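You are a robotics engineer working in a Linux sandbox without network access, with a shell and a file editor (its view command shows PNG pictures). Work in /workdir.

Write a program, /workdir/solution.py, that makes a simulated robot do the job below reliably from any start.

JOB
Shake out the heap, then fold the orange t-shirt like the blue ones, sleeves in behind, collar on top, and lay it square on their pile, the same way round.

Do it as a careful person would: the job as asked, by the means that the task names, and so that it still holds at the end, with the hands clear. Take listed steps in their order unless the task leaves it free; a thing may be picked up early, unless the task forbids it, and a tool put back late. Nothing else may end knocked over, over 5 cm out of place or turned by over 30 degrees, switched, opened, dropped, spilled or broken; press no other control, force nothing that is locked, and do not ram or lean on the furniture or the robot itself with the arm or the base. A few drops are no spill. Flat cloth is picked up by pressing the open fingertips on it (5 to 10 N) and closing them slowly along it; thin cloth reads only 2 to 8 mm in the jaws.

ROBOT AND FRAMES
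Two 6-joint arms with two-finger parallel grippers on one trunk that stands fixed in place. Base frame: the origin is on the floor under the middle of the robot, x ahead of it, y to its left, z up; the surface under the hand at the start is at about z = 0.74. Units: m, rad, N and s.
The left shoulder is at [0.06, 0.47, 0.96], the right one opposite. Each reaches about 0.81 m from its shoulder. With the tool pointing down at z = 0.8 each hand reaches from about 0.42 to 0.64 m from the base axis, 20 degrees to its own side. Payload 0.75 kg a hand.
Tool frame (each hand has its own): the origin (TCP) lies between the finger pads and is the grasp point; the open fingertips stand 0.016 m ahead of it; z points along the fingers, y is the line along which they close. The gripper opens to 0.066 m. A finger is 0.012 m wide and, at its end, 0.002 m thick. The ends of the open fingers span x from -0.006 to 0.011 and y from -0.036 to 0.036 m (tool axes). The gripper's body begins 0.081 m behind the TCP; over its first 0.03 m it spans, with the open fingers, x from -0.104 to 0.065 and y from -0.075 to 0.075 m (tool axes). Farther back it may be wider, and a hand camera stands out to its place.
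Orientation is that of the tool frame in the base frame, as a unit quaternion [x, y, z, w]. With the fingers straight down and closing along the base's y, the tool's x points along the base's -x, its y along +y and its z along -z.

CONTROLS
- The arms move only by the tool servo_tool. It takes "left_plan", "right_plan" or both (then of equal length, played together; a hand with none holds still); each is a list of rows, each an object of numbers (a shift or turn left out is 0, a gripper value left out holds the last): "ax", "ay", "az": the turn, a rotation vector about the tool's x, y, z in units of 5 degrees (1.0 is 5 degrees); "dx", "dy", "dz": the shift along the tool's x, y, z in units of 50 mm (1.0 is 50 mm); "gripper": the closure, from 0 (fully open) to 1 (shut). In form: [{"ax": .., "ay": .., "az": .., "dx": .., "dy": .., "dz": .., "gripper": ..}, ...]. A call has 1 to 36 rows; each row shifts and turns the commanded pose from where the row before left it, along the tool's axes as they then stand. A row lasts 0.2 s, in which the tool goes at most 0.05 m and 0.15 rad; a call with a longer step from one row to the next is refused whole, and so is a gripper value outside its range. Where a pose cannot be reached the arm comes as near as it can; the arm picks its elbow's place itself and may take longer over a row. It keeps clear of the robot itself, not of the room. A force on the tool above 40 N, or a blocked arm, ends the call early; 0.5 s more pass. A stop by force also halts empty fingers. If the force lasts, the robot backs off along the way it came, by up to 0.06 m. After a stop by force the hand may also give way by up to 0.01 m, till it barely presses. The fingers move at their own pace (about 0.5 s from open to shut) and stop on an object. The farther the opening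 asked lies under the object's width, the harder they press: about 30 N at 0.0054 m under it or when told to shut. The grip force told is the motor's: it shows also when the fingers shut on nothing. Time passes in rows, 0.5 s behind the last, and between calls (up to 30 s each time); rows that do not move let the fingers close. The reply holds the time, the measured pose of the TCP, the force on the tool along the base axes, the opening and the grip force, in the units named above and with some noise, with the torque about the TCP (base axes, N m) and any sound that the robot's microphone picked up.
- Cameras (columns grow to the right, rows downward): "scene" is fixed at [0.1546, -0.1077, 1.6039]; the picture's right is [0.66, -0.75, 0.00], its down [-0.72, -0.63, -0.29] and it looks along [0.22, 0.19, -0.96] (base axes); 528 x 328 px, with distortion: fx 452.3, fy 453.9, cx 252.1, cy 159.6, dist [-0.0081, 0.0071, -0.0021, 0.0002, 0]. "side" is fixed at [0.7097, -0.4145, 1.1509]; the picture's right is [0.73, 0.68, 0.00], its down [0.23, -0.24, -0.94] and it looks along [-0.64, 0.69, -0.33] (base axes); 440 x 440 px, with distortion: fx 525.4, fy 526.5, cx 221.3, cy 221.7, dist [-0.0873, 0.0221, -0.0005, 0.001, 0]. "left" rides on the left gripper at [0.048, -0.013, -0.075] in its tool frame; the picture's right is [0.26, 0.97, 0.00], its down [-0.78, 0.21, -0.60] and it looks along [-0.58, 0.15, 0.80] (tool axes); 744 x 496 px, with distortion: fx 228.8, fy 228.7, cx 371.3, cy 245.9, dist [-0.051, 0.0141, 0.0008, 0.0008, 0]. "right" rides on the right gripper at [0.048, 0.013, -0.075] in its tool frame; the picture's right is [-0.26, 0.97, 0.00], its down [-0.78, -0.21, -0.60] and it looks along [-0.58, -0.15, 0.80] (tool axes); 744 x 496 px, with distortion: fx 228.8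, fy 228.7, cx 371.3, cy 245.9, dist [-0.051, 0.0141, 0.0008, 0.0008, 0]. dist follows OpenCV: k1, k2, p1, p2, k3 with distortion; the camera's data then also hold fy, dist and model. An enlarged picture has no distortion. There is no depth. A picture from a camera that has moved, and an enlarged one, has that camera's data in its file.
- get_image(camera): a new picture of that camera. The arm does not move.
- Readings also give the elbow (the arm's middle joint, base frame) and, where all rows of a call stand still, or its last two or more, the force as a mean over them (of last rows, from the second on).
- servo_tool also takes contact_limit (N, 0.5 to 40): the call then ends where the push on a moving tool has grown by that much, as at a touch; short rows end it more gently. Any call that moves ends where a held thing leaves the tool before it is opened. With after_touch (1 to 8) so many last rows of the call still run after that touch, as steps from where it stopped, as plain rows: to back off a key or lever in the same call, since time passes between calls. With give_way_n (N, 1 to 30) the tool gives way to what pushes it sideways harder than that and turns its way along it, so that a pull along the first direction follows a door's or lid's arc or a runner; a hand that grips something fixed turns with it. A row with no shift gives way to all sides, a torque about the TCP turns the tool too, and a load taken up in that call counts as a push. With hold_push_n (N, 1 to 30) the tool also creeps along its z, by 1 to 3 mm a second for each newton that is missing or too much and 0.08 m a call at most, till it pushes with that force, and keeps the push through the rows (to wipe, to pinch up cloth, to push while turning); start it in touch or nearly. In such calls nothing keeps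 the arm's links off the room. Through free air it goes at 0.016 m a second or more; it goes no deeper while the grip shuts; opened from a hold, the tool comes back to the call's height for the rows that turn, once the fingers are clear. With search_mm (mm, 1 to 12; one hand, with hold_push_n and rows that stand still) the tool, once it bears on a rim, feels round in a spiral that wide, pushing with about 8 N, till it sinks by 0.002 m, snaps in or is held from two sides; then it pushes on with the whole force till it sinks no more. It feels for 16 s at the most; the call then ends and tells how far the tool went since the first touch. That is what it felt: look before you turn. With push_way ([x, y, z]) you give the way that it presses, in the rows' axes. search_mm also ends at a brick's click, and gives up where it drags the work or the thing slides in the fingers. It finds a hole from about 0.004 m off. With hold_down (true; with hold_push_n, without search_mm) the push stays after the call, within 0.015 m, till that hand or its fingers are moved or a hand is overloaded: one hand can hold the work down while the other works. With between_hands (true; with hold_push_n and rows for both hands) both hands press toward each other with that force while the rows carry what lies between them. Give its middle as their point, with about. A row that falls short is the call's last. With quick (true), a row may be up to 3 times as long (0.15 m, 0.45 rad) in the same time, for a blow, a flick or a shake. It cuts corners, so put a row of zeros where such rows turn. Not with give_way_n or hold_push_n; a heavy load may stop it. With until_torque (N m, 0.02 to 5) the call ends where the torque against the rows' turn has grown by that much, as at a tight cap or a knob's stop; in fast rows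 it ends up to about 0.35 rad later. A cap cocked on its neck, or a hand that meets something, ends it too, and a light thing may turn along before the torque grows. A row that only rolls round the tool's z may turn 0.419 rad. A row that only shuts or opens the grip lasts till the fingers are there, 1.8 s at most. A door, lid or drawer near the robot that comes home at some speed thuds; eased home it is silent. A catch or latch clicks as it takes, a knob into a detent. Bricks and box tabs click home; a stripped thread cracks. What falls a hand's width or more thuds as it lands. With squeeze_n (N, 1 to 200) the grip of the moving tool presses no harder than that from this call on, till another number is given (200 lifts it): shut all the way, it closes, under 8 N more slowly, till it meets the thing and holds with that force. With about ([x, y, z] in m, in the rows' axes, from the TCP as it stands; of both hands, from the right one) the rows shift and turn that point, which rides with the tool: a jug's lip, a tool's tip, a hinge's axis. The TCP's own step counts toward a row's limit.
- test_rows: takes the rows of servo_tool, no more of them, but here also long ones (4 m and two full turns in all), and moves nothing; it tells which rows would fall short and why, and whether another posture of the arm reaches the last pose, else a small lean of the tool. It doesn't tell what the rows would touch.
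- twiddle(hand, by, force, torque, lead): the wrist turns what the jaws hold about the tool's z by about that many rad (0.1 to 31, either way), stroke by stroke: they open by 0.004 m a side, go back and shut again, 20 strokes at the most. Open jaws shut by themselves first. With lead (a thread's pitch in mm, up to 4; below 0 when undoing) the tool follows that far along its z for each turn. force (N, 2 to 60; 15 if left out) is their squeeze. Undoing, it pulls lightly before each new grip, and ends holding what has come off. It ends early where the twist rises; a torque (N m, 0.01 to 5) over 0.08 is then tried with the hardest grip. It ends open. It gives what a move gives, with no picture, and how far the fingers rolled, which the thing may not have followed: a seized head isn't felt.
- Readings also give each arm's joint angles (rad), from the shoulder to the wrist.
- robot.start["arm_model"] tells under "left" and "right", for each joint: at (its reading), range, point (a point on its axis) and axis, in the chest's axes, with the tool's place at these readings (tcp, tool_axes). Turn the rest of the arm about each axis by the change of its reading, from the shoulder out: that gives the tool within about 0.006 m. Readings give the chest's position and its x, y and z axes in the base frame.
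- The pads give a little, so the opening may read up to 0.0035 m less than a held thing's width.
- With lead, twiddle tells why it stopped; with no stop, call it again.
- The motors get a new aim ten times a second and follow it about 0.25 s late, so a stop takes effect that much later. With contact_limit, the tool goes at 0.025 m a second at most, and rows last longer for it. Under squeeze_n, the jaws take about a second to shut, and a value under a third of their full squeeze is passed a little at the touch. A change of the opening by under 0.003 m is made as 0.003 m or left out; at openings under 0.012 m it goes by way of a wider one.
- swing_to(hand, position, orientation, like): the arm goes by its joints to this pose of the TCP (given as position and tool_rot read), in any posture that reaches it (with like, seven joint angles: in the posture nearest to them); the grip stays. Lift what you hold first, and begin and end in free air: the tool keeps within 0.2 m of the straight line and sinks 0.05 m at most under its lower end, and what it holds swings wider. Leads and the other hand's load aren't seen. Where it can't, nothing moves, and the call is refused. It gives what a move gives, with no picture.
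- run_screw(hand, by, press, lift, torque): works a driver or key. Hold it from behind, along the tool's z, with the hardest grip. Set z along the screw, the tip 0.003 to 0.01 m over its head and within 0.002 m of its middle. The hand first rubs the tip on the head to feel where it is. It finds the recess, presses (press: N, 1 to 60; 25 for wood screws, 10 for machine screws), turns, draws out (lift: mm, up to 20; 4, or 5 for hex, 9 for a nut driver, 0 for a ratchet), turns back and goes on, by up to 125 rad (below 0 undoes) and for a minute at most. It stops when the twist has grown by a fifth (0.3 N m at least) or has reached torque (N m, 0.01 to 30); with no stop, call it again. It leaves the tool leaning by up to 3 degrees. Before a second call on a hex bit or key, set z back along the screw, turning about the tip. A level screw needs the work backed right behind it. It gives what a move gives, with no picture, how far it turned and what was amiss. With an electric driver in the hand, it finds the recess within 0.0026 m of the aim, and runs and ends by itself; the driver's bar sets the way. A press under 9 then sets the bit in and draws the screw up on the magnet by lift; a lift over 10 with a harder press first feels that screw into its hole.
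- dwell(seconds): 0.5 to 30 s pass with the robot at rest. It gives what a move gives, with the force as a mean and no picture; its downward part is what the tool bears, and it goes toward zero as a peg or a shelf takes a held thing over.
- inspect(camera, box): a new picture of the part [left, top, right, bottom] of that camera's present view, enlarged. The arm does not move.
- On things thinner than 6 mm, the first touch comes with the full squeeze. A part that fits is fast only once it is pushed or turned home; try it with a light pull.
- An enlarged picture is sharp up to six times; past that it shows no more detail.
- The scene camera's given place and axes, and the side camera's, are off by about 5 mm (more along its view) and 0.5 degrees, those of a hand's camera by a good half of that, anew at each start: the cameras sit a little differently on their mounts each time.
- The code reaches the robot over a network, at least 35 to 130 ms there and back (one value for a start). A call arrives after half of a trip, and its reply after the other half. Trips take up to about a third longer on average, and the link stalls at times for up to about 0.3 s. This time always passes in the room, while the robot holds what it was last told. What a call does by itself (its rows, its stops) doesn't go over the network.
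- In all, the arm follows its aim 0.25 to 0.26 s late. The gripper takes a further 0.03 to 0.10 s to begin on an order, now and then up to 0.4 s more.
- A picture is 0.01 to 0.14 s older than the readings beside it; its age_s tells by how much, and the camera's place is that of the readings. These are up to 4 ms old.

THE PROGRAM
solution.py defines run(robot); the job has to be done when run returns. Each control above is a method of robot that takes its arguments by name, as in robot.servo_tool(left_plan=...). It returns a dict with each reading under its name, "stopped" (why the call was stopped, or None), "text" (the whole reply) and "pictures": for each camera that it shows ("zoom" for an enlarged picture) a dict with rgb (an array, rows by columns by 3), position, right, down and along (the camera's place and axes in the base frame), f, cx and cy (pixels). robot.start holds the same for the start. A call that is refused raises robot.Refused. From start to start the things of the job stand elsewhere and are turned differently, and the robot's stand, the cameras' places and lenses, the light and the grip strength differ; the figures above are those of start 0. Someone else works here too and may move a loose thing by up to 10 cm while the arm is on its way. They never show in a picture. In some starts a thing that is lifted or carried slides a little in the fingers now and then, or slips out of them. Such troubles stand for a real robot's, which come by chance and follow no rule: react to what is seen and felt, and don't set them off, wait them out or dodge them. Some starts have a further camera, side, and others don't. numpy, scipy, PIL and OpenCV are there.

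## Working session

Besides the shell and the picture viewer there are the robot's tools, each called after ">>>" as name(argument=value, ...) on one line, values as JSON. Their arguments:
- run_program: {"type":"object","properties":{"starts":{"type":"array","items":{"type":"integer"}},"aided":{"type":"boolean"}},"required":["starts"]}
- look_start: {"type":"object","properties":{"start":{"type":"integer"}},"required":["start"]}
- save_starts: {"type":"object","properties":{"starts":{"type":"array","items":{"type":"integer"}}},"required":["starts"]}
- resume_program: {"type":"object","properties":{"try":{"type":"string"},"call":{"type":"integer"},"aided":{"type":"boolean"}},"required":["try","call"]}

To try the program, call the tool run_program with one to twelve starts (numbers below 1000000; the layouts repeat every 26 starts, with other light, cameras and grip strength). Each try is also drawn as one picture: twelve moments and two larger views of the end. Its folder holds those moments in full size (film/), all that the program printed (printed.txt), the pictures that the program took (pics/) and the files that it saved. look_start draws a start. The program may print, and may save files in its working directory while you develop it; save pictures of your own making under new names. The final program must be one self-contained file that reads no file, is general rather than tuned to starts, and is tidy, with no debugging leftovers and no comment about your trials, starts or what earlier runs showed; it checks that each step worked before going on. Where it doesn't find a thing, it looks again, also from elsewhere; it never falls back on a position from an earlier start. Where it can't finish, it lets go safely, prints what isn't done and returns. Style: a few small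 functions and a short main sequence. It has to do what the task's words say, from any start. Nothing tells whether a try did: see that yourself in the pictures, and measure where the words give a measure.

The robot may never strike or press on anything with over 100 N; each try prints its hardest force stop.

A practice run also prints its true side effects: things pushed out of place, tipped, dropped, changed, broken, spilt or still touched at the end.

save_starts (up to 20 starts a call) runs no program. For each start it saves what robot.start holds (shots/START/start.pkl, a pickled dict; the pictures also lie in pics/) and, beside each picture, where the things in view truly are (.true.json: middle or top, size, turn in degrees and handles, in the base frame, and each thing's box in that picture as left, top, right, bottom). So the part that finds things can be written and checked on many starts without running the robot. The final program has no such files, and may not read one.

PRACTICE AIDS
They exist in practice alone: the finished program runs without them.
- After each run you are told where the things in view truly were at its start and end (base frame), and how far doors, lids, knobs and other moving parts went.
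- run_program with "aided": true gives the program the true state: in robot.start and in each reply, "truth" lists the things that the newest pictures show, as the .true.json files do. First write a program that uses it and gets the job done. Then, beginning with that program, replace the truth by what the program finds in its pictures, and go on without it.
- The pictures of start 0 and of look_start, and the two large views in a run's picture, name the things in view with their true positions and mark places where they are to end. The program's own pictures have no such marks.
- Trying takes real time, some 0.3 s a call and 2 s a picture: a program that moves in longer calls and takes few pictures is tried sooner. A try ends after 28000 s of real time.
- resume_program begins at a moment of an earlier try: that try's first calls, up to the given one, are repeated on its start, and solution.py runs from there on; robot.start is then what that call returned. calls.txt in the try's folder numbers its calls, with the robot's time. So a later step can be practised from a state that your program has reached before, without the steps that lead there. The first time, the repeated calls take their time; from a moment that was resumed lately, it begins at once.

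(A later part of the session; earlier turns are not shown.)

>>> run_program(starts=[39,40,41,42,44,45,46,47,48,49,50,51], aided=true)

```text
start 39: the program ran to its end; ended at 160 s after 111 calls; force stops 0; side effects: none; picture: runs/052_start39/film.png
truly, at the start (base frame, m): orange t-shirt middle [0.39, -0.108, 0.774], its own corners (two of the hem, then the upper outer ends) [[0.322, -0.118, 0.742], [0.377, -0.111, 0.741], [0.432, -0.196, 0.741], [0.319, -0.036, 0.745]], the middle of its top edge [0.482, -0.1, 0.742], 21% lying open; folded blue t-shirt middle [0.451, -0.563, 0.779], turned -89.0 degrees; folded blue t-shirt middle [0.461, -0.559, 0.758], turned -91.0 degrees; pile board middle [0.456, -0.558, 0.744], turned -90.0 degrees
truly, at the end (base frame, m): orange t-shirt middle [0.427, 0.016, 0.762], its own corners (two of the hem, then the upper outer ends) [[0.458, -0.163, 0.753], [0.437, -0.203, 0.742], [0.462, 0.075, 0.741], [0.457, 0.108, 0.801]], the middle of its top edge [0.398, 0.172, 0.742], 33% lying open; folded blue t-shirt middle [0.451, -0.563, 0.779], turned -89.0 degrees; folded blue t-shirt middle [0.461, -0.559, 0.758], turned -91.0 degrees

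start 40: the program ran to its end; ended at 163 s after 113 calls; force stops 0; side effects: none; picture: runs/052_start40/film.png
truly, at the start (base frame, m): orange t-shirt middle [0.398, 0.003, 0.774], its own corners (two of the hem, then the upper outer ends) [[0.328, 0.0, 0.742], [0.384, 0.001, 0.741], [0.43, -0.09, 0.741], [0.334, 0.082, 0.745]], the middle of its top edge [0.49, 0.001, 0.742], 21% lying open; folded blue t-shirt middle [0.463, -0.458, 0.779], turned -89.0 degrees
truly, at the end (base frame, m): orange t-shirt middle [0.44, 0.015, 0.756], its own corners (two of the hem, then the upper outer ends) [[0.484, -0.165, 0.746], [0.429, -0.203, 0.742], [0.501, 0.083, 0.741], [0.428, 0.144, 0.775]], the middle of its top edge [0.42, 0.121, 0.742], 38% lying open; folded blue t-shirt middle [0.463, -0.458, 0.779], turned -89.0 degrees; folded blue t-shirt middle [0.473, -0.453, 0.758], turned -91.0 degrees; pile board middle [0.468, -0.453, 0.744], turned -90.0 degrees

start 41: the program ran to its end; ended at 161 s after 101 calls; force stops 0; side effects: try tee is still touched; picture: runs/052_start41/film.png
truly, at the start (base frame, m): orange t-shirt middle [0.447, 0.0, 0.774], its own corners (two of the hem, then the upper outer ends) [[0.377, 0.002, 0.742], [0.434, 0.0, 0.741], [0.473, -0.094, 0.741], [0.389, 0.083, 0.745]], the middle of its top edge [0.538, -0.008, 0.742], 21% lying open
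truly, at the end (base frame, m): orange t-shirt middle [0.402, 0.146, 0.75], its own corners (two of the hem, then the upper outer ends) [[0.564, 0.056, 0.742], [0.378, -0.098, 0.766], [0.45, 0.103, 0.741], [0.451, 0.313, 0.745]], the middle of its top edge [0.4, 0.312, 0.742], 51% lying open; folded blue t-shirt middle [0.511, -0.506, 0.758], turned -95.0 degrees; pile board middle [0.507, -0.502, 0.744], turned -94.0 degrees; folded blue t-shirt middle [0.501, -0.506, 0.779], turned -93.0 degrees

start 42: the program ran to its end; ended at 214 s after 167 calls; force stops 0; side effects: none; picture: runs/052_start42/film.png
truly, at the start (base frame, m): orange t-shirt middle [0.388, -0.018, 0.774], its own corners (two of the hem, then the upper outer ends) [[0.319, -0.027, 0.742], [0.375, -0.02, 0.741], [0.429, -0.107, 0.741], [0.318, 0.055, 0.745]], the middle of its top edge [0.48, -0.011, 0.742], 21% lying open; folded blue t-shirt middle [0.451, -0.463, 0.779], turned -90.0 degrees; folded blue t-shirt middle [0.461, -0.46, 0.758], turned -92.0 degrees; pile board middle [0.457, -0.458, 0.744], turned -91.0 degrees
truly, at the end (base frame, m): orange t-shirt middle [0.432, -0.459, 0.804], its own corners (two of the hem, then the upper outer ends) [[0.522, -0.399, 0.8], [0.484, -0.488, 0.795], [0.424, -0.502, 0.8], [0.417, -0.413, 0.802]], the middle of its top edge [0.547, -0.47, 0.791], 28% lying open; folded blue t-shirt middle [0.453, -0.477, 0.779], turned -87.0 degrees; folded blue t-shirt middle [0.462, -0.463, 0.758], turned -91.0 degrees; pile board middle [0.457, -0.458, 0.744], turned -91.0 degrees

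start 44: the program ran to its end; ended at 163 s after 119 calls; force stops 3, the hardest at 41 N; side effects: none; picture: runs/052_start44/film.png
truly, at the start (base frame, m): orange t-shirt middle [0.351, 0.042, 0.774], its own corners (two of the hem, then the upper outer ends) [[0.281, 0.043, 0.742], [0.338, 0.042, 0.741], [0.378, -0.052, 0.741], [0.292, 0.124, 0.745]], the middle of its top edge [0.443, 0.036, 0.742], 21% lying open
truly, at the end (base frame, m): orange t-shirt middle [0.431, -0.057, 0.748], its own corners (two of the hem, then the upper outer ends) [[0.648, -0.016, 0.749], [0.642, -0.086, 0.746], [0.286, -0.022, 0.748], [0.372, -0.097, 0.76]], the middle of its top edge [0.234, -0.043, 0.743], 49% lying open; folded blue t-shirt middle [0.408, -0.513, 0.779], turned -93.0 degrees; folded blue t-shirt middle [0.418, -0.513, 0.758], turned -95.0 degrees; pile board middle [0.413, -0.509, 0.744], turned -94.0 degrees

start 45: the program ran to its end; ended at 246 s after 200 calls; force stops 1, the hardest at 40 N; side effects: none; picture: runs/052_start45/film.png
truly, at the start (base frame, m): orange t-shirt middle [0.381, -0.089, 0.774], its own corners (two of the hem, then the upper outer ends) [[0.313, -0.076, 0.742], [0.368, -0.087, 0.741], [0.39, -0.187, 0.741], [0.339, 0.003, 0.745]], the middle of its top edge [0.47, -0.113, 0.742], 21% lying open; folded blue t-shirt middle [0.463, -0.508, 0.779], turned -89.0 degrees
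truly, at the end (base frame, m): orange t-shirt middle [0.436, -0.478, 0.798], its own corners (two of the hem, then the upper outer ends) [[0.512, -0.411, 0.776], [0.5, -0.542, 0.803], [0.44, -0.534, 0.806], [0.408, -0.431, 0.786]], the middle of its top edge [0.508, -0.458, 0.791], 25% lying open; folded blue t-shirt middle [0.465, -0.525, 0.779], turned -85.0 degrees; folded blue t-shirt middle [0.475, -0.509, 0.758], turned -89.0 degrees; pile board middle [0.468, -0.503, 0.744], turned -90.0 degrees

start 46: the program ran to its end; ended at 170 s after 130 calls; force stops 3, the hardest at 40 N; side effects: none; picture: runs/052_start46/film.png
truly, at the start (base frame, m): orange t-shirt middle [0.39, -0.036, 0.774], its own corners (two of the hem, then the upper outer ends) [[0.321, -0.026, 0.742], [0.377, -0.035, 0.741], [0.405, -0.133, 0.741], [0.342, 0.054, 0.745]], the middle of its top edge [0.48, -0.054, 0.742], 21% lying open
truly, at the end (base frame, m): orange t-shirt middle [0.456, -0.063, 0.748], its own corners (two of the hem, then the upper outer ends) [[0.665, -0.011, 0.752], [0.674, -0.083, 0.751], [0.32, -0.024, 0.748], [0.38, -0.101, 0.761]], the middle of its top edge [0.261, -0.056, 0.742], 51% lying open; folded blue t-shirt middle [0.463, -0.558, 0.779], turned -89.0 degrees; folded blue t-shirt middle [0.473, -0.554, 0.758], turned -91.0 degrees; pile board middle [0.468, -0.553, 0.744], turned -90.0 degrees

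start 47: the program ran to its end; ended at 240 s after 185 calls; force stops 2, the hardest at 40 N; side effects: none; picture: runs/052_start47/film.png
truly, at the start (base frame, m): orange t-shirt middle [0.389, -0.037, 0.774], its own corners (two of the hem, then the upper outer ends) [[0.32, -0.046, 0.742], [0.376, -0.039, 0.741], [0.429, -0.127, 0.741], [0.32, 0.037, 0.745]], the middle of its top edge [0.481, -0.031, 0.742], 21% lying open; folded blue t-shirt middle [0.463, -0.558, 0.779], turned -89.0 degrees; folded blue t-shirt middle [0.473, -0.554, 0.758], turned -91.0 degrees; pile board middle [0.468, -0.553, 0.744], turned -90.0 degrees
truly, at the end (base frame, m): orange t-shirt middle [0.445, -0.542, 0.805], its own corners (two of the hem, then the upper outer ends) [[0.549, -0.48, 0.801], [0.527, -0.555, 0.791], [0.463, -0.548, 0.805], [0.405, -0.52, 0.809]], the middle of its top edge [0.537, -0.551, 0.8], 24% lying open; folded blue t-shirt middle [0.465, -0.574, 0.779], turned -85.0 degrees; folded blue t-shirt middle [0.474, -0.557, 0.758], turned -90.0 degrees; pile board middle [0.468, -0.553, 0.744], turned -90.0 degrees

start 48: the program ran to its end; ended at 185 s after 129 calls; force stops 0; side effects: none; picture: runs/052_start48/film.png
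truly, at the start (base frame, m): orange t-shirt middle [0.399, -0.031, 0.774], its own corners (two of the hem, then the upper outer ends) [[0.329, -0.034, 0.742], [0.385, -0.033, 0.741], [0.43, -0.124, 0.741], [0.336, 0.048, 0.745]], the middle of its top edge [0.491, -0.034, 0.742], 21% lying open
truly, at the end (base frame, m): orange t-shirt middle [0.431, -0.018, 0.748], its own corners (two of the hem, then the upper outer ends) [[0.573, -0.209, 0.752], [0.386, -0.244, 0.744], [0.373, 0.086, 0.745], [0.605, 0.077, 0.741]], the middle of its top edge [0.373, 0.168, 0.746], 71% lying open; folded blue t-shirt middle [0.453, -0.458, 0.779], turned -92.0 degrees; folded blue t-shirt middle [0.463, -0.458, 0.758], turned -95.0 degrees; pile board middle [0.459, -0.454, 0.744], turned -94.0 degrees

start 49: the program ran to its end; ended at 177 s after 115 calls; force stops 0; side effects: none; picture: runs/052_start49/film.png
truly, at the start (base frame, m): orange t-shirt middle [0.32, -0.081, 0.774], its own corners (two of the hem, then the upper outer ends) [[0.251, -0.089, 0.742], [0.307, -0.083, 0.741], [0.359, -0.171, 0.741], [0.252, -0.006, 0.745]], the middle of its top edge [0.412, -0.076, 0.742], 21% lying open
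truly, at the end (base frame, m): orange t-shirt middle [0.412, -0.03, 0.748], its own corners (two of the hem, then the upper outer ends) [[0.432, -0.111, 0.742], [0.364, -0.24, 0.744], [0.418, 0.085, 0.748], [0.626, 0.062, 0.746]], the middle of its top edge [0.396, 0.151, 0.742], 58% lying open; folded blue t-shirt middle [0.416, -0.509, 0.779], turned -87.0 degrees; folded blue t-shirt middle [0.427, -0.504, 0.758], turned -90.0 degrees; pile board middle [0.421, -0.504, 0.744], turned -89.0 degrees

start 50: the program ran to its end; ended at 162 s after 104 calls; force stops 0; side effects: try tee is still touched; picture: runs/052_start50/film.png
truly, at the start (base frame, m): orange t-shirt middle [0.424, 0.057, 0.774], its own corners (two of the hem, then the upper outer ends) [[0.355, 0.051, 0.742], [0.411, 0.055, 0.741], [0.46, -0.034, 0.741], [0.358, 0.133, 0.745]], the middle of its top edge [0.516, 0.059, 0.742], 21% lying open; folded blue t-shirt middle [0.513, -0.508, 0.779], turned -89.0 degrees; folded blue t-shirt middle [0.523, -0.504, 0.758], turned -91.0 degrees; pile board middle [0.518, -0.503, 0.744], turned -90.0 degrees
truly, at the end (base frame, m): orange t-shirt middle [0.424, 0.121, 0.748], its own corners (two of the hem, then the upper outer ends) [[0.509, 0.062, 0.759], [0.38, -0.119, 0.751], [0.598, 0.042, 0.742], [0.362, 0.351, 0.746]], the middle of its top edge [0.49, 0.27, 0.742], 56% lying open; folded blue t-shirt middle [0.523, -0.504, 0.758], turned -91.0 degrees; pile board middle [0.518, -0.503, 0.744], turned -90.0 degrees; folded blue t-shirt middle [0.513, -0.508, 0.779], turned -89.0 degrees

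start 51: the program ran to its end; ended at 147 s after 94 calls; force stops 0; side effects: none; picture: runs/052_start51/film.png
truly, at the start (base frame, m): orange t-shirt middle [0.371, 0.102, 0.774], its own corners (two of the hem, then the upper outer ends) [[0.301, 0.102, 0.742], [0.358, 0.102, 0.741], [0.399, 0.009, 0.741], [0.311, 0.184, 0.745]], the middle of its top edge [0.463, 0.097, 0.742], 21% lying open; folded blue t-shirt middle [0.452, -0.461, 0.779], turned -89.0 degrees; folded blue t-shirt middle [0.462, -0.457, 0.758], turned -92.0 degrees
truly, at the end (base frame, m): orange t-shirt middle [0.396, 0.091, 0.746], its own corners (two of the hem, then the upper outer ends) [[0.313, 0.331, 0.757], [0.439, 0.132, 0.744], [0.307, -0.171, 0.746], [0.584, 0.222, 0.751]], the middle of its top edge [0.518, -0.027, 0.742], 70% lying open; folded blue t-shirt middle [0.452, -0.461, 0.779], turned -89.0 degrees; folded blue t-shirt middle [0.462, -0.457, 0.758], turned -92.0 degrees; pile board middle [0.457, -0.456, 0.744], turned -90.0 degrees
```

```bash
cd /workdir; ./brief 052 140 | grep -vE 'survey|edge shift|profile|truth|tips|ok: the (shirt has|right hand)'; ./snaps 052 near:0,smooth:0,strip:0 330
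```

```text
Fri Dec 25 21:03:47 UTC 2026
== /workdir/runs/052_start39
edge 0.2575
STEP shake_out 2 t=2
STEP lay_flat 41 t=63
spread [ 0.464 -0.245] 100 0.66 False
STEP smooth_out 62 t=95
STEP fold_far_side 68 t=102
  ok: the shirt does not lie flat on its face 0.881
  ok: the near side is not folded straight 0.007 [-0.077 -0.086]
TROUBLE the cloth's edge is not where it was seen
STEP fold_far_side 76 t=110
  ok: the shirt does not lie flat on its face 0.881
  ok: the near side is not folded straight 0.007 [-0.077 -0.086]
TROUBLE the cloth's edge is not where it was seen
STEP fold_far_side 83 t=117
  ok: the shirt does not lie flat on its face 0.881
  ok: the near side is not folded straight 0.007 [-0.077 -0.086]
TROUBLE the cloth's edge is not where it was seen
STEP lay_flat 90 t=124
spread [ 0.467 -0.243] 102 0.79 True
TROUBLE the shirt does not lie flat on its face
== /workdir/runs/052_start40
edge 0.26
STEP shake_out 2 t=2
STEP lay_flat 42 t=65
spread [ 0.481 -0.239] 101 0.78 False
STEP smooth_out 63 t=97
STEP fold_far_side 69 t=104
  ok: the shirt does not lie flat on its face 0.906
  ok: the near side is not folded straight 0.004 [-0.081 -0.082]
TROUBLE the cloth's edge is not where it was seen
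STEP fold_far_side 77 t=113
  ok: the shirt does not lie flat on its face 0.906
  ok: the near side is not folded straight 0.004 [-0.081 -0.082]
TROUBLE the cloth's edge is not where it was seen
STEP fold_far_side 84 t=120
  ok: the shirt does not lie flat on its face 0.906
  ok: the near side is not folded straight 0.004 [-0.081 -0.082]
TROUBLE the cloth's edge is not where it was seen
STEP lay_flat 91 t=127
spread [ 0.475 -0.254] 101 0.67 True
TROUBLE the shirt does not lie flat on its face
== /workdir/runs/052_start41
edge 0.29000000000000004
STEP shake_out 2 t=2
STEP lay_flat 41 t=66
TROUBLE the right hand cannot reach [ 0.76 -0.18  1.16]
STEP lay_flat 61 t=97
  NO: the shirt has not fallen open 0.48
TROUBLE the shirt has not fallen open
STEP shake_out 63 t=97
== /workdir/runs/052_start42
edge 0.255
STEP shake_out 2 t=2
STEP lay_flat 42 t=64
spread [ 0.438 -0.259] 98 0.86 False
STEP smooth_out 63 t=96
STEP fold_far_side 69 t=103
  ok: the shirt does not lie flat on its face 0.906
  ok: the near side is not folded straight 0.005 [-0.072 -0.088]
crease after pinch [-0.063 -0.085]
STEP turn_strip 82 t=123
  ok: the sides are not folded in neatly [  0.422  -0.05  101.611   0.187   0.446   0.901]
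STEP fold_across 89 t=134
  ok: the sides are not folded in neatly [  0.475  -0.059 179.605   0.187   0.452   0.896]
width 0.18771536964244565
span 0.3188100180518258 hem [ 0.62093999 -0.0596875 ]
STEP stack 120 t=165
  ok: the shirt is not folded neatly [ 0.562 -0.065  0.     0.223  0.237  0.838]
BOARD [ 0.451 -0.459] -0.3
PILE [0.446, -0.463, 0.0, 0.187, 0.225, 0.904]
  ok: the shirt is not folded neatly [ 0.442 -0.093  1.397  0.22   0.236  0.842]
grip 0.0095
STEP review 160 t=208
END [0.442, -0.468, 0.0, 0.217, 0.232, 0.839] off [ 0.005 -0.004]
== /workdir/runs/052_start44
edge 0.2
STEP shake_out 2 t=2
STEP lay_flat 41 t=63
spread [ 0.456 -0.249] 100 0.67 False
STEP smooth_out 62 t=96
STEP fold_far_side 68 t=103
  ok: the shirt does not lie flat on its face 0.736
  ok: the near side is not folded straight 0.004 [-0.083 -0.091]
crease after pinch [-0.072 -0.089]
STEP turn_strip 81 t=118
  ok: the sides are not folded in neatly [  0.431  -0.04  102.011   0.19    0.439   0.914]
STEP fold_across 88 t=130
  ok: the sides are not folded in neatly [  0.446  -0.06  180.466   0.185   0.44    0.916]
95 [scoop<fold_across] t=137.0 l:[0.281, 0.03, 0.786] e=[4, 1, 14] o=65.5 r:[0.282, -0.178, 0.776] e=[1, 0, 6] o=65.5 !! stopped in row 5 (l
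TROUBLE stopped in row 5 (left hand): the force on the tool passed its limit at 41 N (the readings are from after the stop); the commanded p
STEP fold_across 98 t=141
  ok: the sides are not folded in neatly [  0.446  -0.06  180.47    0.185   0.44    0.915]
107 [skim<scoop] t=149.1 l:[0.28, 0.014, 0.786] e=[0, 3, 1] o=66.1 r:[0.287, -0.173, 0.776] e=[5, -11, 1] o=65.9 !! stopped in row 1 (right 
TROUBLE stopped in row 1 (right hand): the force on the tool passed its limit at 40 N (the readings are from after the stop); the commanded 
STEP fold_across 110 t=153
  ok: the sides are not folded in neatly [  0.446  -0.06  180.474   0.185   0.44    0.916]
116 [scoop<fold_across] t=158.7 l:[0.282, 0.03, 0.786] e=[2, 3, 14] o=65.5 r:[0.281, -0.179, 0.776] e=[-1, -5, 1] o=66.1 !! stopped in row 5
TROUBLE stopped in row 5 (left hand): the force on the tool passed its limit at 41 N (the readings are from after the stop); the commanded p
== /workdir/runs/052_start45
edge 0.25
STEP shake_out 2 t=2
STEP lay_flat 41 t=65
spread [ 0.478 -0.24 ] 105 0.62 False
STEP smooth_out 61 t=96
STEP fold_far_side 67 t=103
  ok: the shirt does not lie flat on its face 0.849
  ok: the near side is not folded straight 0.005 [-0.09  -0.086]
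crease after pinch [-0.072 -0.083]
STEP turn_strip 80 t=118
  ok: the sides are not folded in neatly [  0.438  -0.031 105.945   0.202   0.425   0.9  ]
STEP fold_across 87 t=130
  ok: the sides are not folded in neatly [  0.468  -0.058 177.51    0.203   0.424   0.89 ]
width 0.19624140745520555
span 0.2898569325734948 hem [ 0.59805741 -0.06317644]
STEP stack 116 t=160
  ok: the shirt is not folded neatly [ 0.545 -0.066 -4.635  0.217  0.236  0.89 ]
BOARD [ 0.454 -0.504] 0.3
PILE [0.448, -0.508, 1.469, 0.184, 0.219, 0.915]
  ok: the shirt is not folded neatly [ 0.434 -0.091  0.     0.215  0.235  0.89 ]
149 [skim<scoop] t=193.3 r:[0.43, -0.185, 0.773] e=[4, -8, 5] o=65.8 !! stopped in row 1 (right hand): the force on the tool passed its limi
TROUBLE stopped in row 1 (right hand): the force on the tool passed its limit at 40 N (the readings are from after the stop); the commanded 
STEP stack 152 t=197
  ok: the shirt is not folded neatly [ 0.434 -0.091  0.     0.215  0.235  0.891]
BOARD [ 0.454 -0.504] 1.1
PILE [0.448, -0.507, 1.469, 0.184, 0.219, 0.908]
  ok: the shirt is not folded neatly [ 0.437 -0.091  2.936  0.215  0.235  0.884]
grip 0.0078
STEP review 193 t=239
END [0.428, -0.496, 0.988, 0.212, 0.207, 0.764] off [-0.012 -0.02 ]
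== /workdir/runs/052_start46
edge 0.255
STEP shake_out 2 t=2
STEP lay_flat 42 t=64
spread [ 0.477 -0.232] 102 0.84 False
STEP smooth_out 62 t=96
STEP fold_far_side 68 t=103
  ok: the shirt does not lie flat on its face 0.849
  ok: the near side is not folded straight 0.006 [-0.078 -0.088]
crease after pinch [-0.067 -0.08 ]
STEP turn_strip 81 t=118
  ok: the sides are not folded in neatly [  0.448  -0.026 101.86    0.19    0.443   0.909]
STEP fold_across 88 t=130
  ok: the sides are not folded in neatly [  0.48   -0.067 180.      0.188   0.448   0.904]
101 [skim<scoop] t=141.5 l:[0.322, -0.004, 0.785] e=[13, 8, 6] o=65.5 r:[0.311, -0.125, 0.777] e=[2, 0, 2] o=66.0 !! stopped in row 1 (left 
TROUBLE stopped in row 1 (left hand): the force on the tool passed its limit at 40 N (the readings are from after the stop); the commanded p
STEP fold_across 104 t=146
  ok: the sides are not folded in neatly [  0.48   -0.067 180.      0.188   0.448   0.907]
115 [skim<scoop] t=154.4 l:[0.319, 0.014, 0.784] e=[12, 15, 4] o=65.5 r:[0.314, -0.143, 0.778] e=[3, -10, 3] o=66.0 !! stopped in row 1 (lef
TROUBLE stopped in row 1 (left hand): the force on the tool passed its limit at 40 N (the readings are from after the stop); the commanded p
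STEP fold_across 118 t=158
  ok: the sides are not folded in neatly [  0.48   -0.067 180.      0.188   0.448   0.907]
127 [skim<scoop] t=165.7 l:[0.318, 0.039, 0.785] e=[5, 10, 2] o=65.5 r:[0.316, -0.178, 0.777] e=[1, -15, 2] o=66.0 !! stopped in row 1 (righ
TROUBLE stopped in row 1 (right hand): the force on the tool passed its limit at 40 N (the readings are from after the stop); the commanded 
== /workdir/runs/052_start47
edge 0.2475
STEP shake_out 2 t=2
STEP lay_flat 40 t=65
spread [ 0.455 -0.278] 98 0.62 False
STEP smooth_out 59 t=97
STEP fold_far_side 65 t=104
  ok: the shirt does not lie flat on its face 0.761
  ok: the near side is not folded straight 0.009 [-0.077 -0.093]
crease after pinch [-0.075 -0.079]
STEP turn_strip 78 t=120
  ok: the sides are not folded in neatly [ 0.427 -0.066 96.953  0.185  0.423  0.848]
STEP fold_across 85 t=133
  ok: the sides are not folded in neatly [  0.467  -0.067 180.807   0.184   0.435   0.841]
95 [skim<scoop] t=142.6 l:[0.316, 0.016, 0.786] e=[13, 8, 6] o=65.8 r:[0.316, -0.162, 0.782] e=[12, -17, 4] o=66.0 !! stopped in row 1 (righ
TROUBLE stopped in row 1 (right hand): the force on the tool passed its limit at 40 N (the readings are from after the stop); the commanded 
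STEP fold_across 98 t=147
  ok: the sides are not folded in neatly [  0.467  -0.067 180.807   0.184   0.435   0.84 ]
106 [skim<scoop] t=153.8 l:[0.305, 0.016, 0.788] e=[1, 5, 2] o=66.0 r:[0.311, -0.164, 0.782] e=[4, -13, 0] o=66.0 !! stopped in row 1 (right
TROUBLE stopped in row 1 (right hand): the force on the tool passed its limit at 40 N (the readings are from after the stop); the commanded 
STEP fold_across 109 t=158
  ok: the sides are not folded in neatly [  0.467  -0.067 180.836   0.185   0.435   0.84 ]
width 0.18991140039502633
span 0.25584756618159643 hem [ 0.56128888 -0.06530052]
STEP stack 138 t=187
  ok: the shirt is not folded neatly [ 0.502 -0.071  0.     0.22   0.207  0.83 ]
BOARD [ 0.462 -0.555] 0.3
PILE [0.457, -0.559, 1.736, 0.186, 0.221, 0.905]
  ok: the shirt is not folded neatly [ 0.437 -0.092  4.16   0.218  0.212  0.823]
grip 0.007
STEP review 178 t=234
END [0.451, -0.55, 0.0, 0.213, 0.19, 0.746] off [-0.009 -0.006]
== /workdir/runs/052_start48
edge 0.23750000000000002
STEP shake_out 2 t=2
STEP lay_flat 41 t=63
spread [ 0.432 -0.242] 99 0.6 False
STEP smooth_out 63 t=96
STEP fold_far_side 69 t=103
  ok: the shirt does not lie flat on its face 0.723
  NO: the near side is not folded straight 0.006 [-0.1   -0.054]
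TROUBLE the near side is not folded straight
STEP lay_flat 71 t=105
spread [ 0.43  -0.245] 105 0.6 False
STEP smooth_out 92 t=136
STEP fold_far_side 98 t=144
  NO: the shirt does not lie flat on its face 0.66
TROUBLE the shirt does not lie flat on its face
STEP lay_flat 100 t=145
spread [ 0.436 -0.25 ] 104 0.65 False
STEP smooth_out 121 t=176
STEP fold_far_side 127 t=183
  NO: the shirt does not lie flat on its face 0.654
TROUBLE the shirt does not lie flat on its face
== /workdir/runs/052_start49
edge 0.2025
STEP shake_out 2 t=2
STEP lay_flat 41 t=64
  NO: the right hand has not got the hem's corner [-0.261 -0.073]
TROUBLE the right hand has not got the hem's corner
STEP shake_out 47 t=70
STEP lay_flat 86 t=131
spread [ 0.387 -0.267] 89 0.48 False
STEP smooth_out 107 t=168
STEP fold_far_side 113 t=175
  NO: the shirt does not lie flat on its face 0.509
TROUBLE the shirt does not lie flat on its face
== /workdir/runs/052_start50
edge 0.3025
STEP shake_out 2 t=2
STEP lay_flat 42 t=66
TROUBLE the right hand cannot reach [ 0.77 -0.18  1.16]
STEP lay_flat 62 t=98
  NO: the shirt has not fallen open 0.328
TROUBLE the shirt has not fallen open
STEP shake_out 64 t=98
== /workdir/runs/052_start51
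edge 0.2525
STEP shake_out 2 t=2
STEP lay_flat 42 t=69
  NO: the shirt has not fallen open 0.368
TROUBLE the shirt has not fallen open
STEP shake_out 48 t=76
STEP lay_flat 88 t=140
  NO: the shirt has not fallen open 0.448
TROUBLE the shirt has not fallen open
```

View /workdir/t.png

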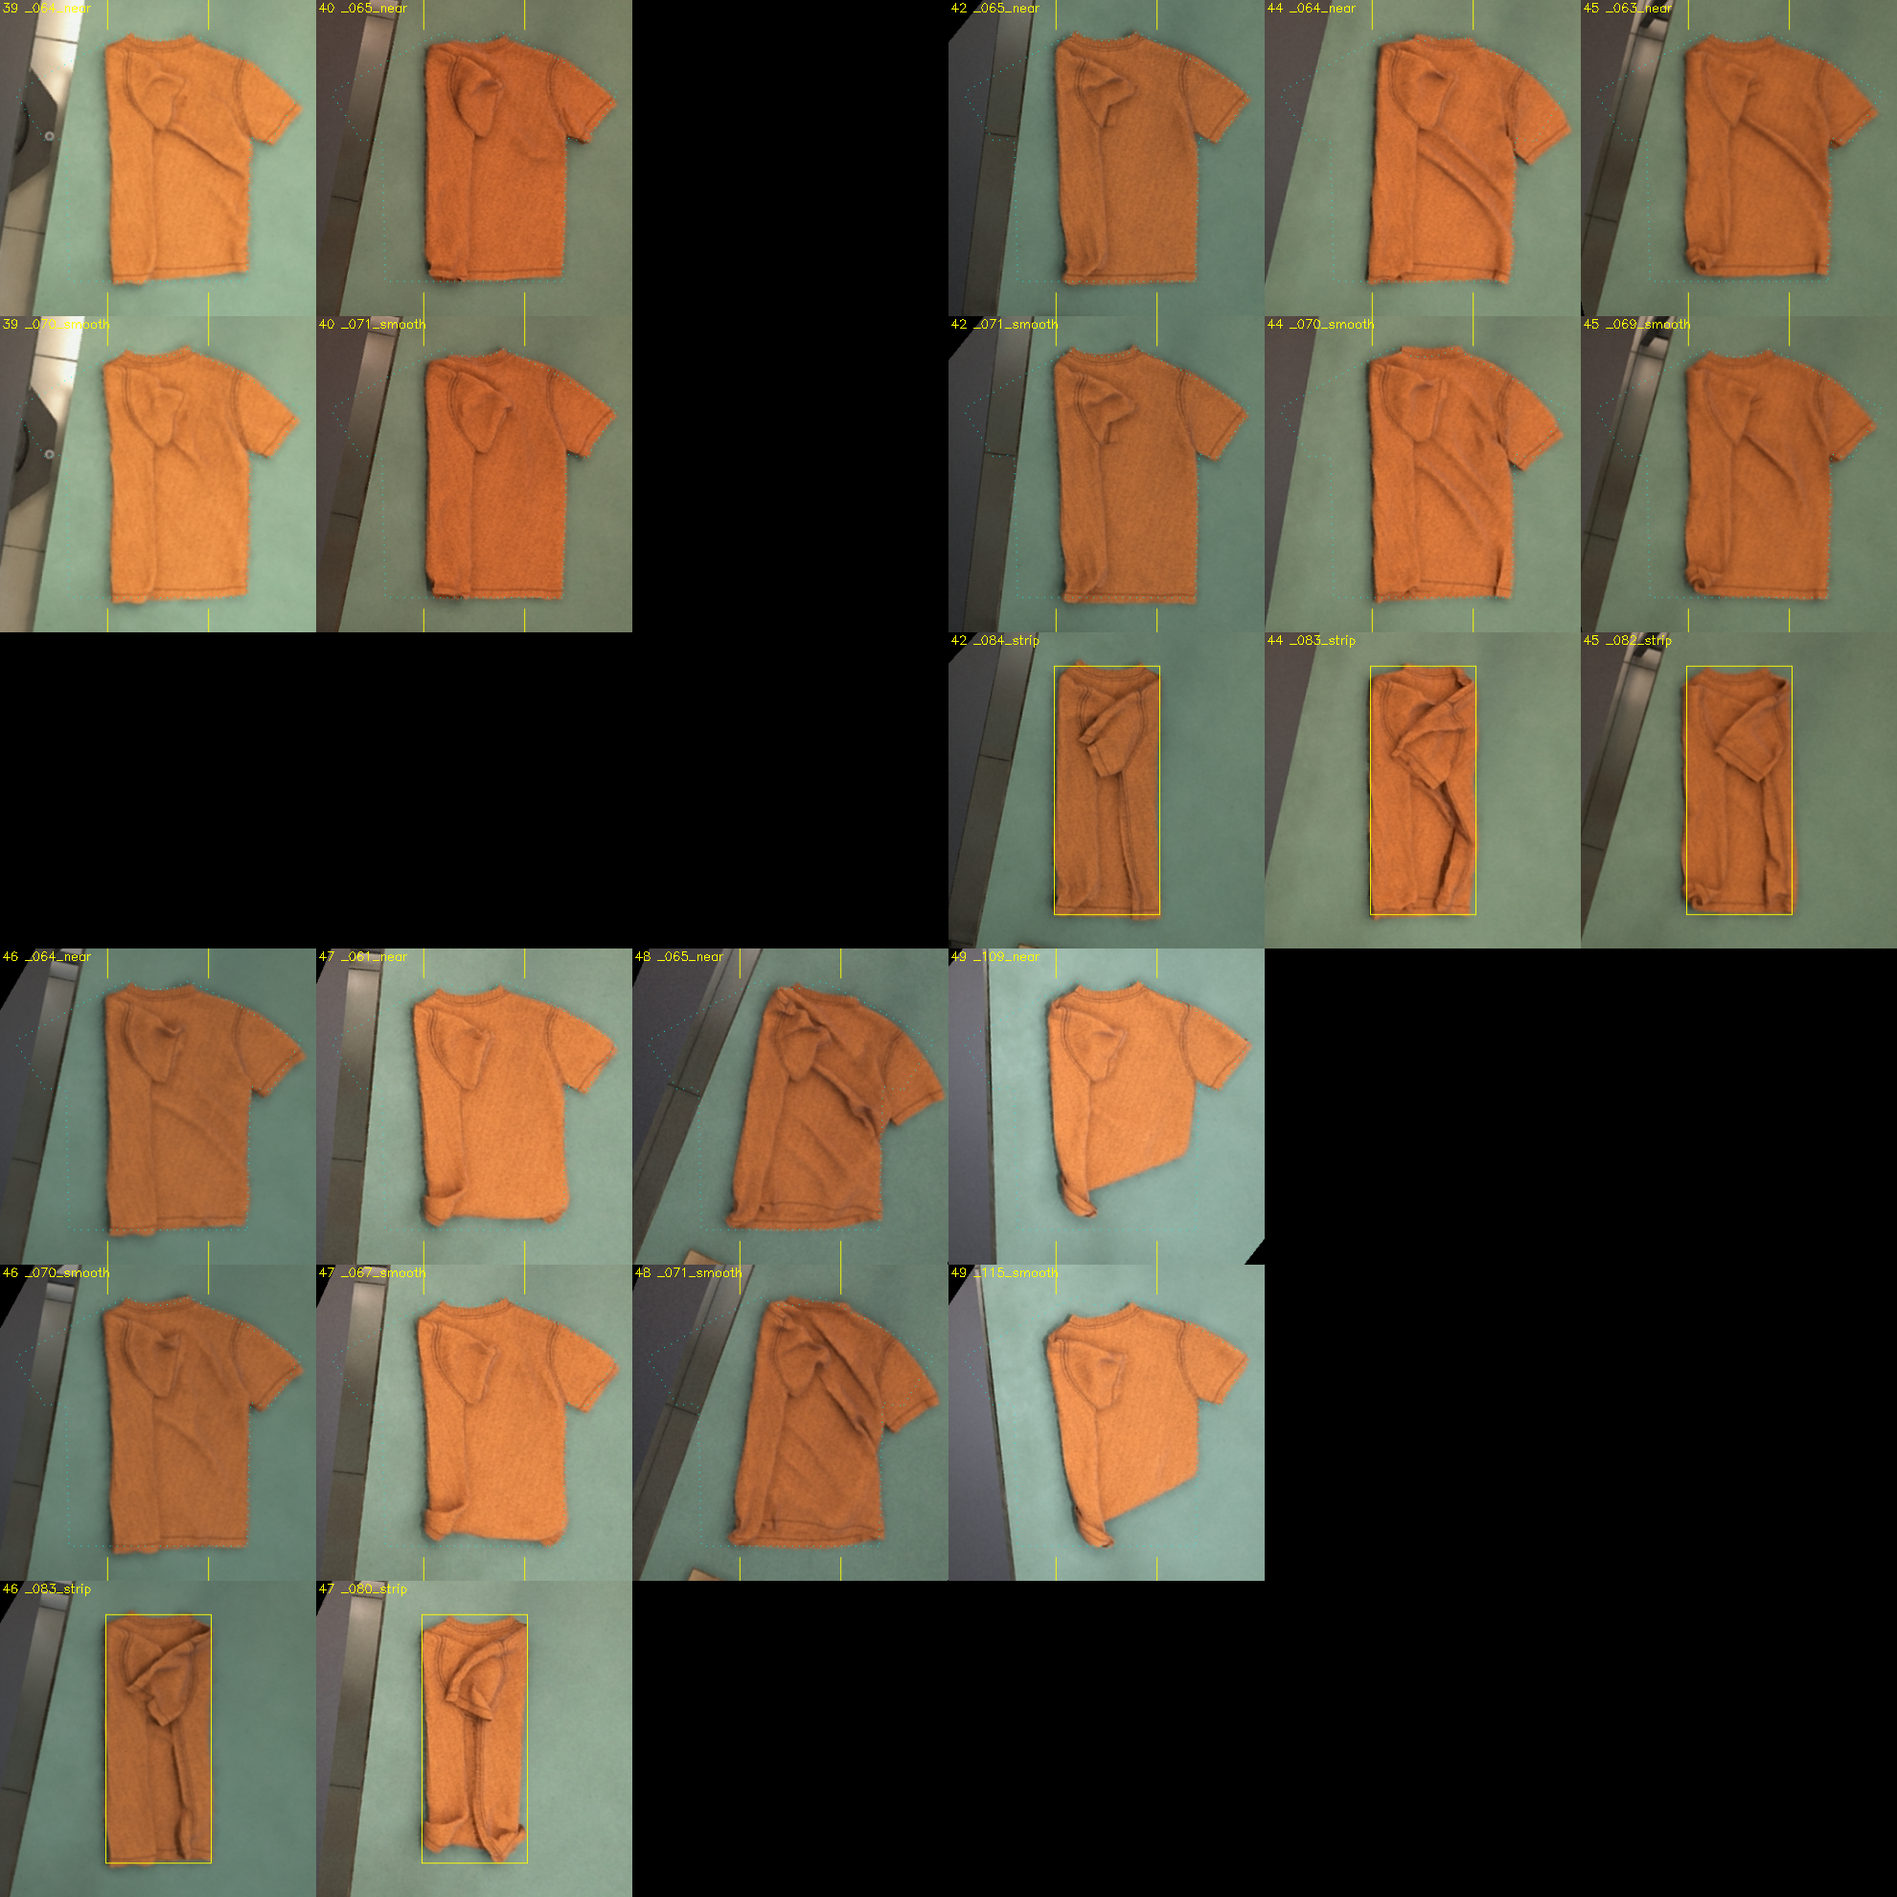

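```bash
cd /workdir; ./snaps 052 strip,half,packet:0,top 400 42,45,47; cp t.png t1.png; ls runs/052_start39/pics | grep png | sed -n '14,22p' | tr '\n' ' '; ls runs/052_start42/pics | grep png | tr '\n' ' '; ls old old/*/ ; grep -l 'def fold_across\|def half' old/* old/*/* dev/* 2>/dev/null
```

```text
056_left.png 072_scene.png 078_scene.png 085_scene.png 088_left.png 093_scene.png 096_left.png 101_scene.png 104_left.png 000_left.png 000_right.png 000_scene.png 000_side.png 002_scene.png 003_scene.png 006_left.png 015_scene.png 018_right.png 031_scene.png 034_left.png 052_scene.png 053_left.png 056_left.png 072_scene.png 078_scene.png 085_scene.png 088_left.png 089_right.png 093_scene.png 095_scene.png 100_scene.png 108_scene.png 109_right.png 110_left.png 113_left.png 114_right.png 124_left.png 125_right.png 136_scene.png 142_scene.png 145_right.png 146_scene.png 149_right.png 152_right.png 155_right.png 163_scene.png 166_right.png 177_right.png 186_right.png 189_right.png old:
a_motion.py
b_sight.py
c_hands.py
d_open.py
e_fold.py
e_fold_pinch.py
f_stack.py
v049

old/v049/:
a_motion.py
b_sight.py
c_hands.py
d_open.py
e_fold.py
f_stack.py
old/e_fold.py
old/e_fold_pinch.py
old/v049/a_motion.py
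old/v049/e_fold.py
```

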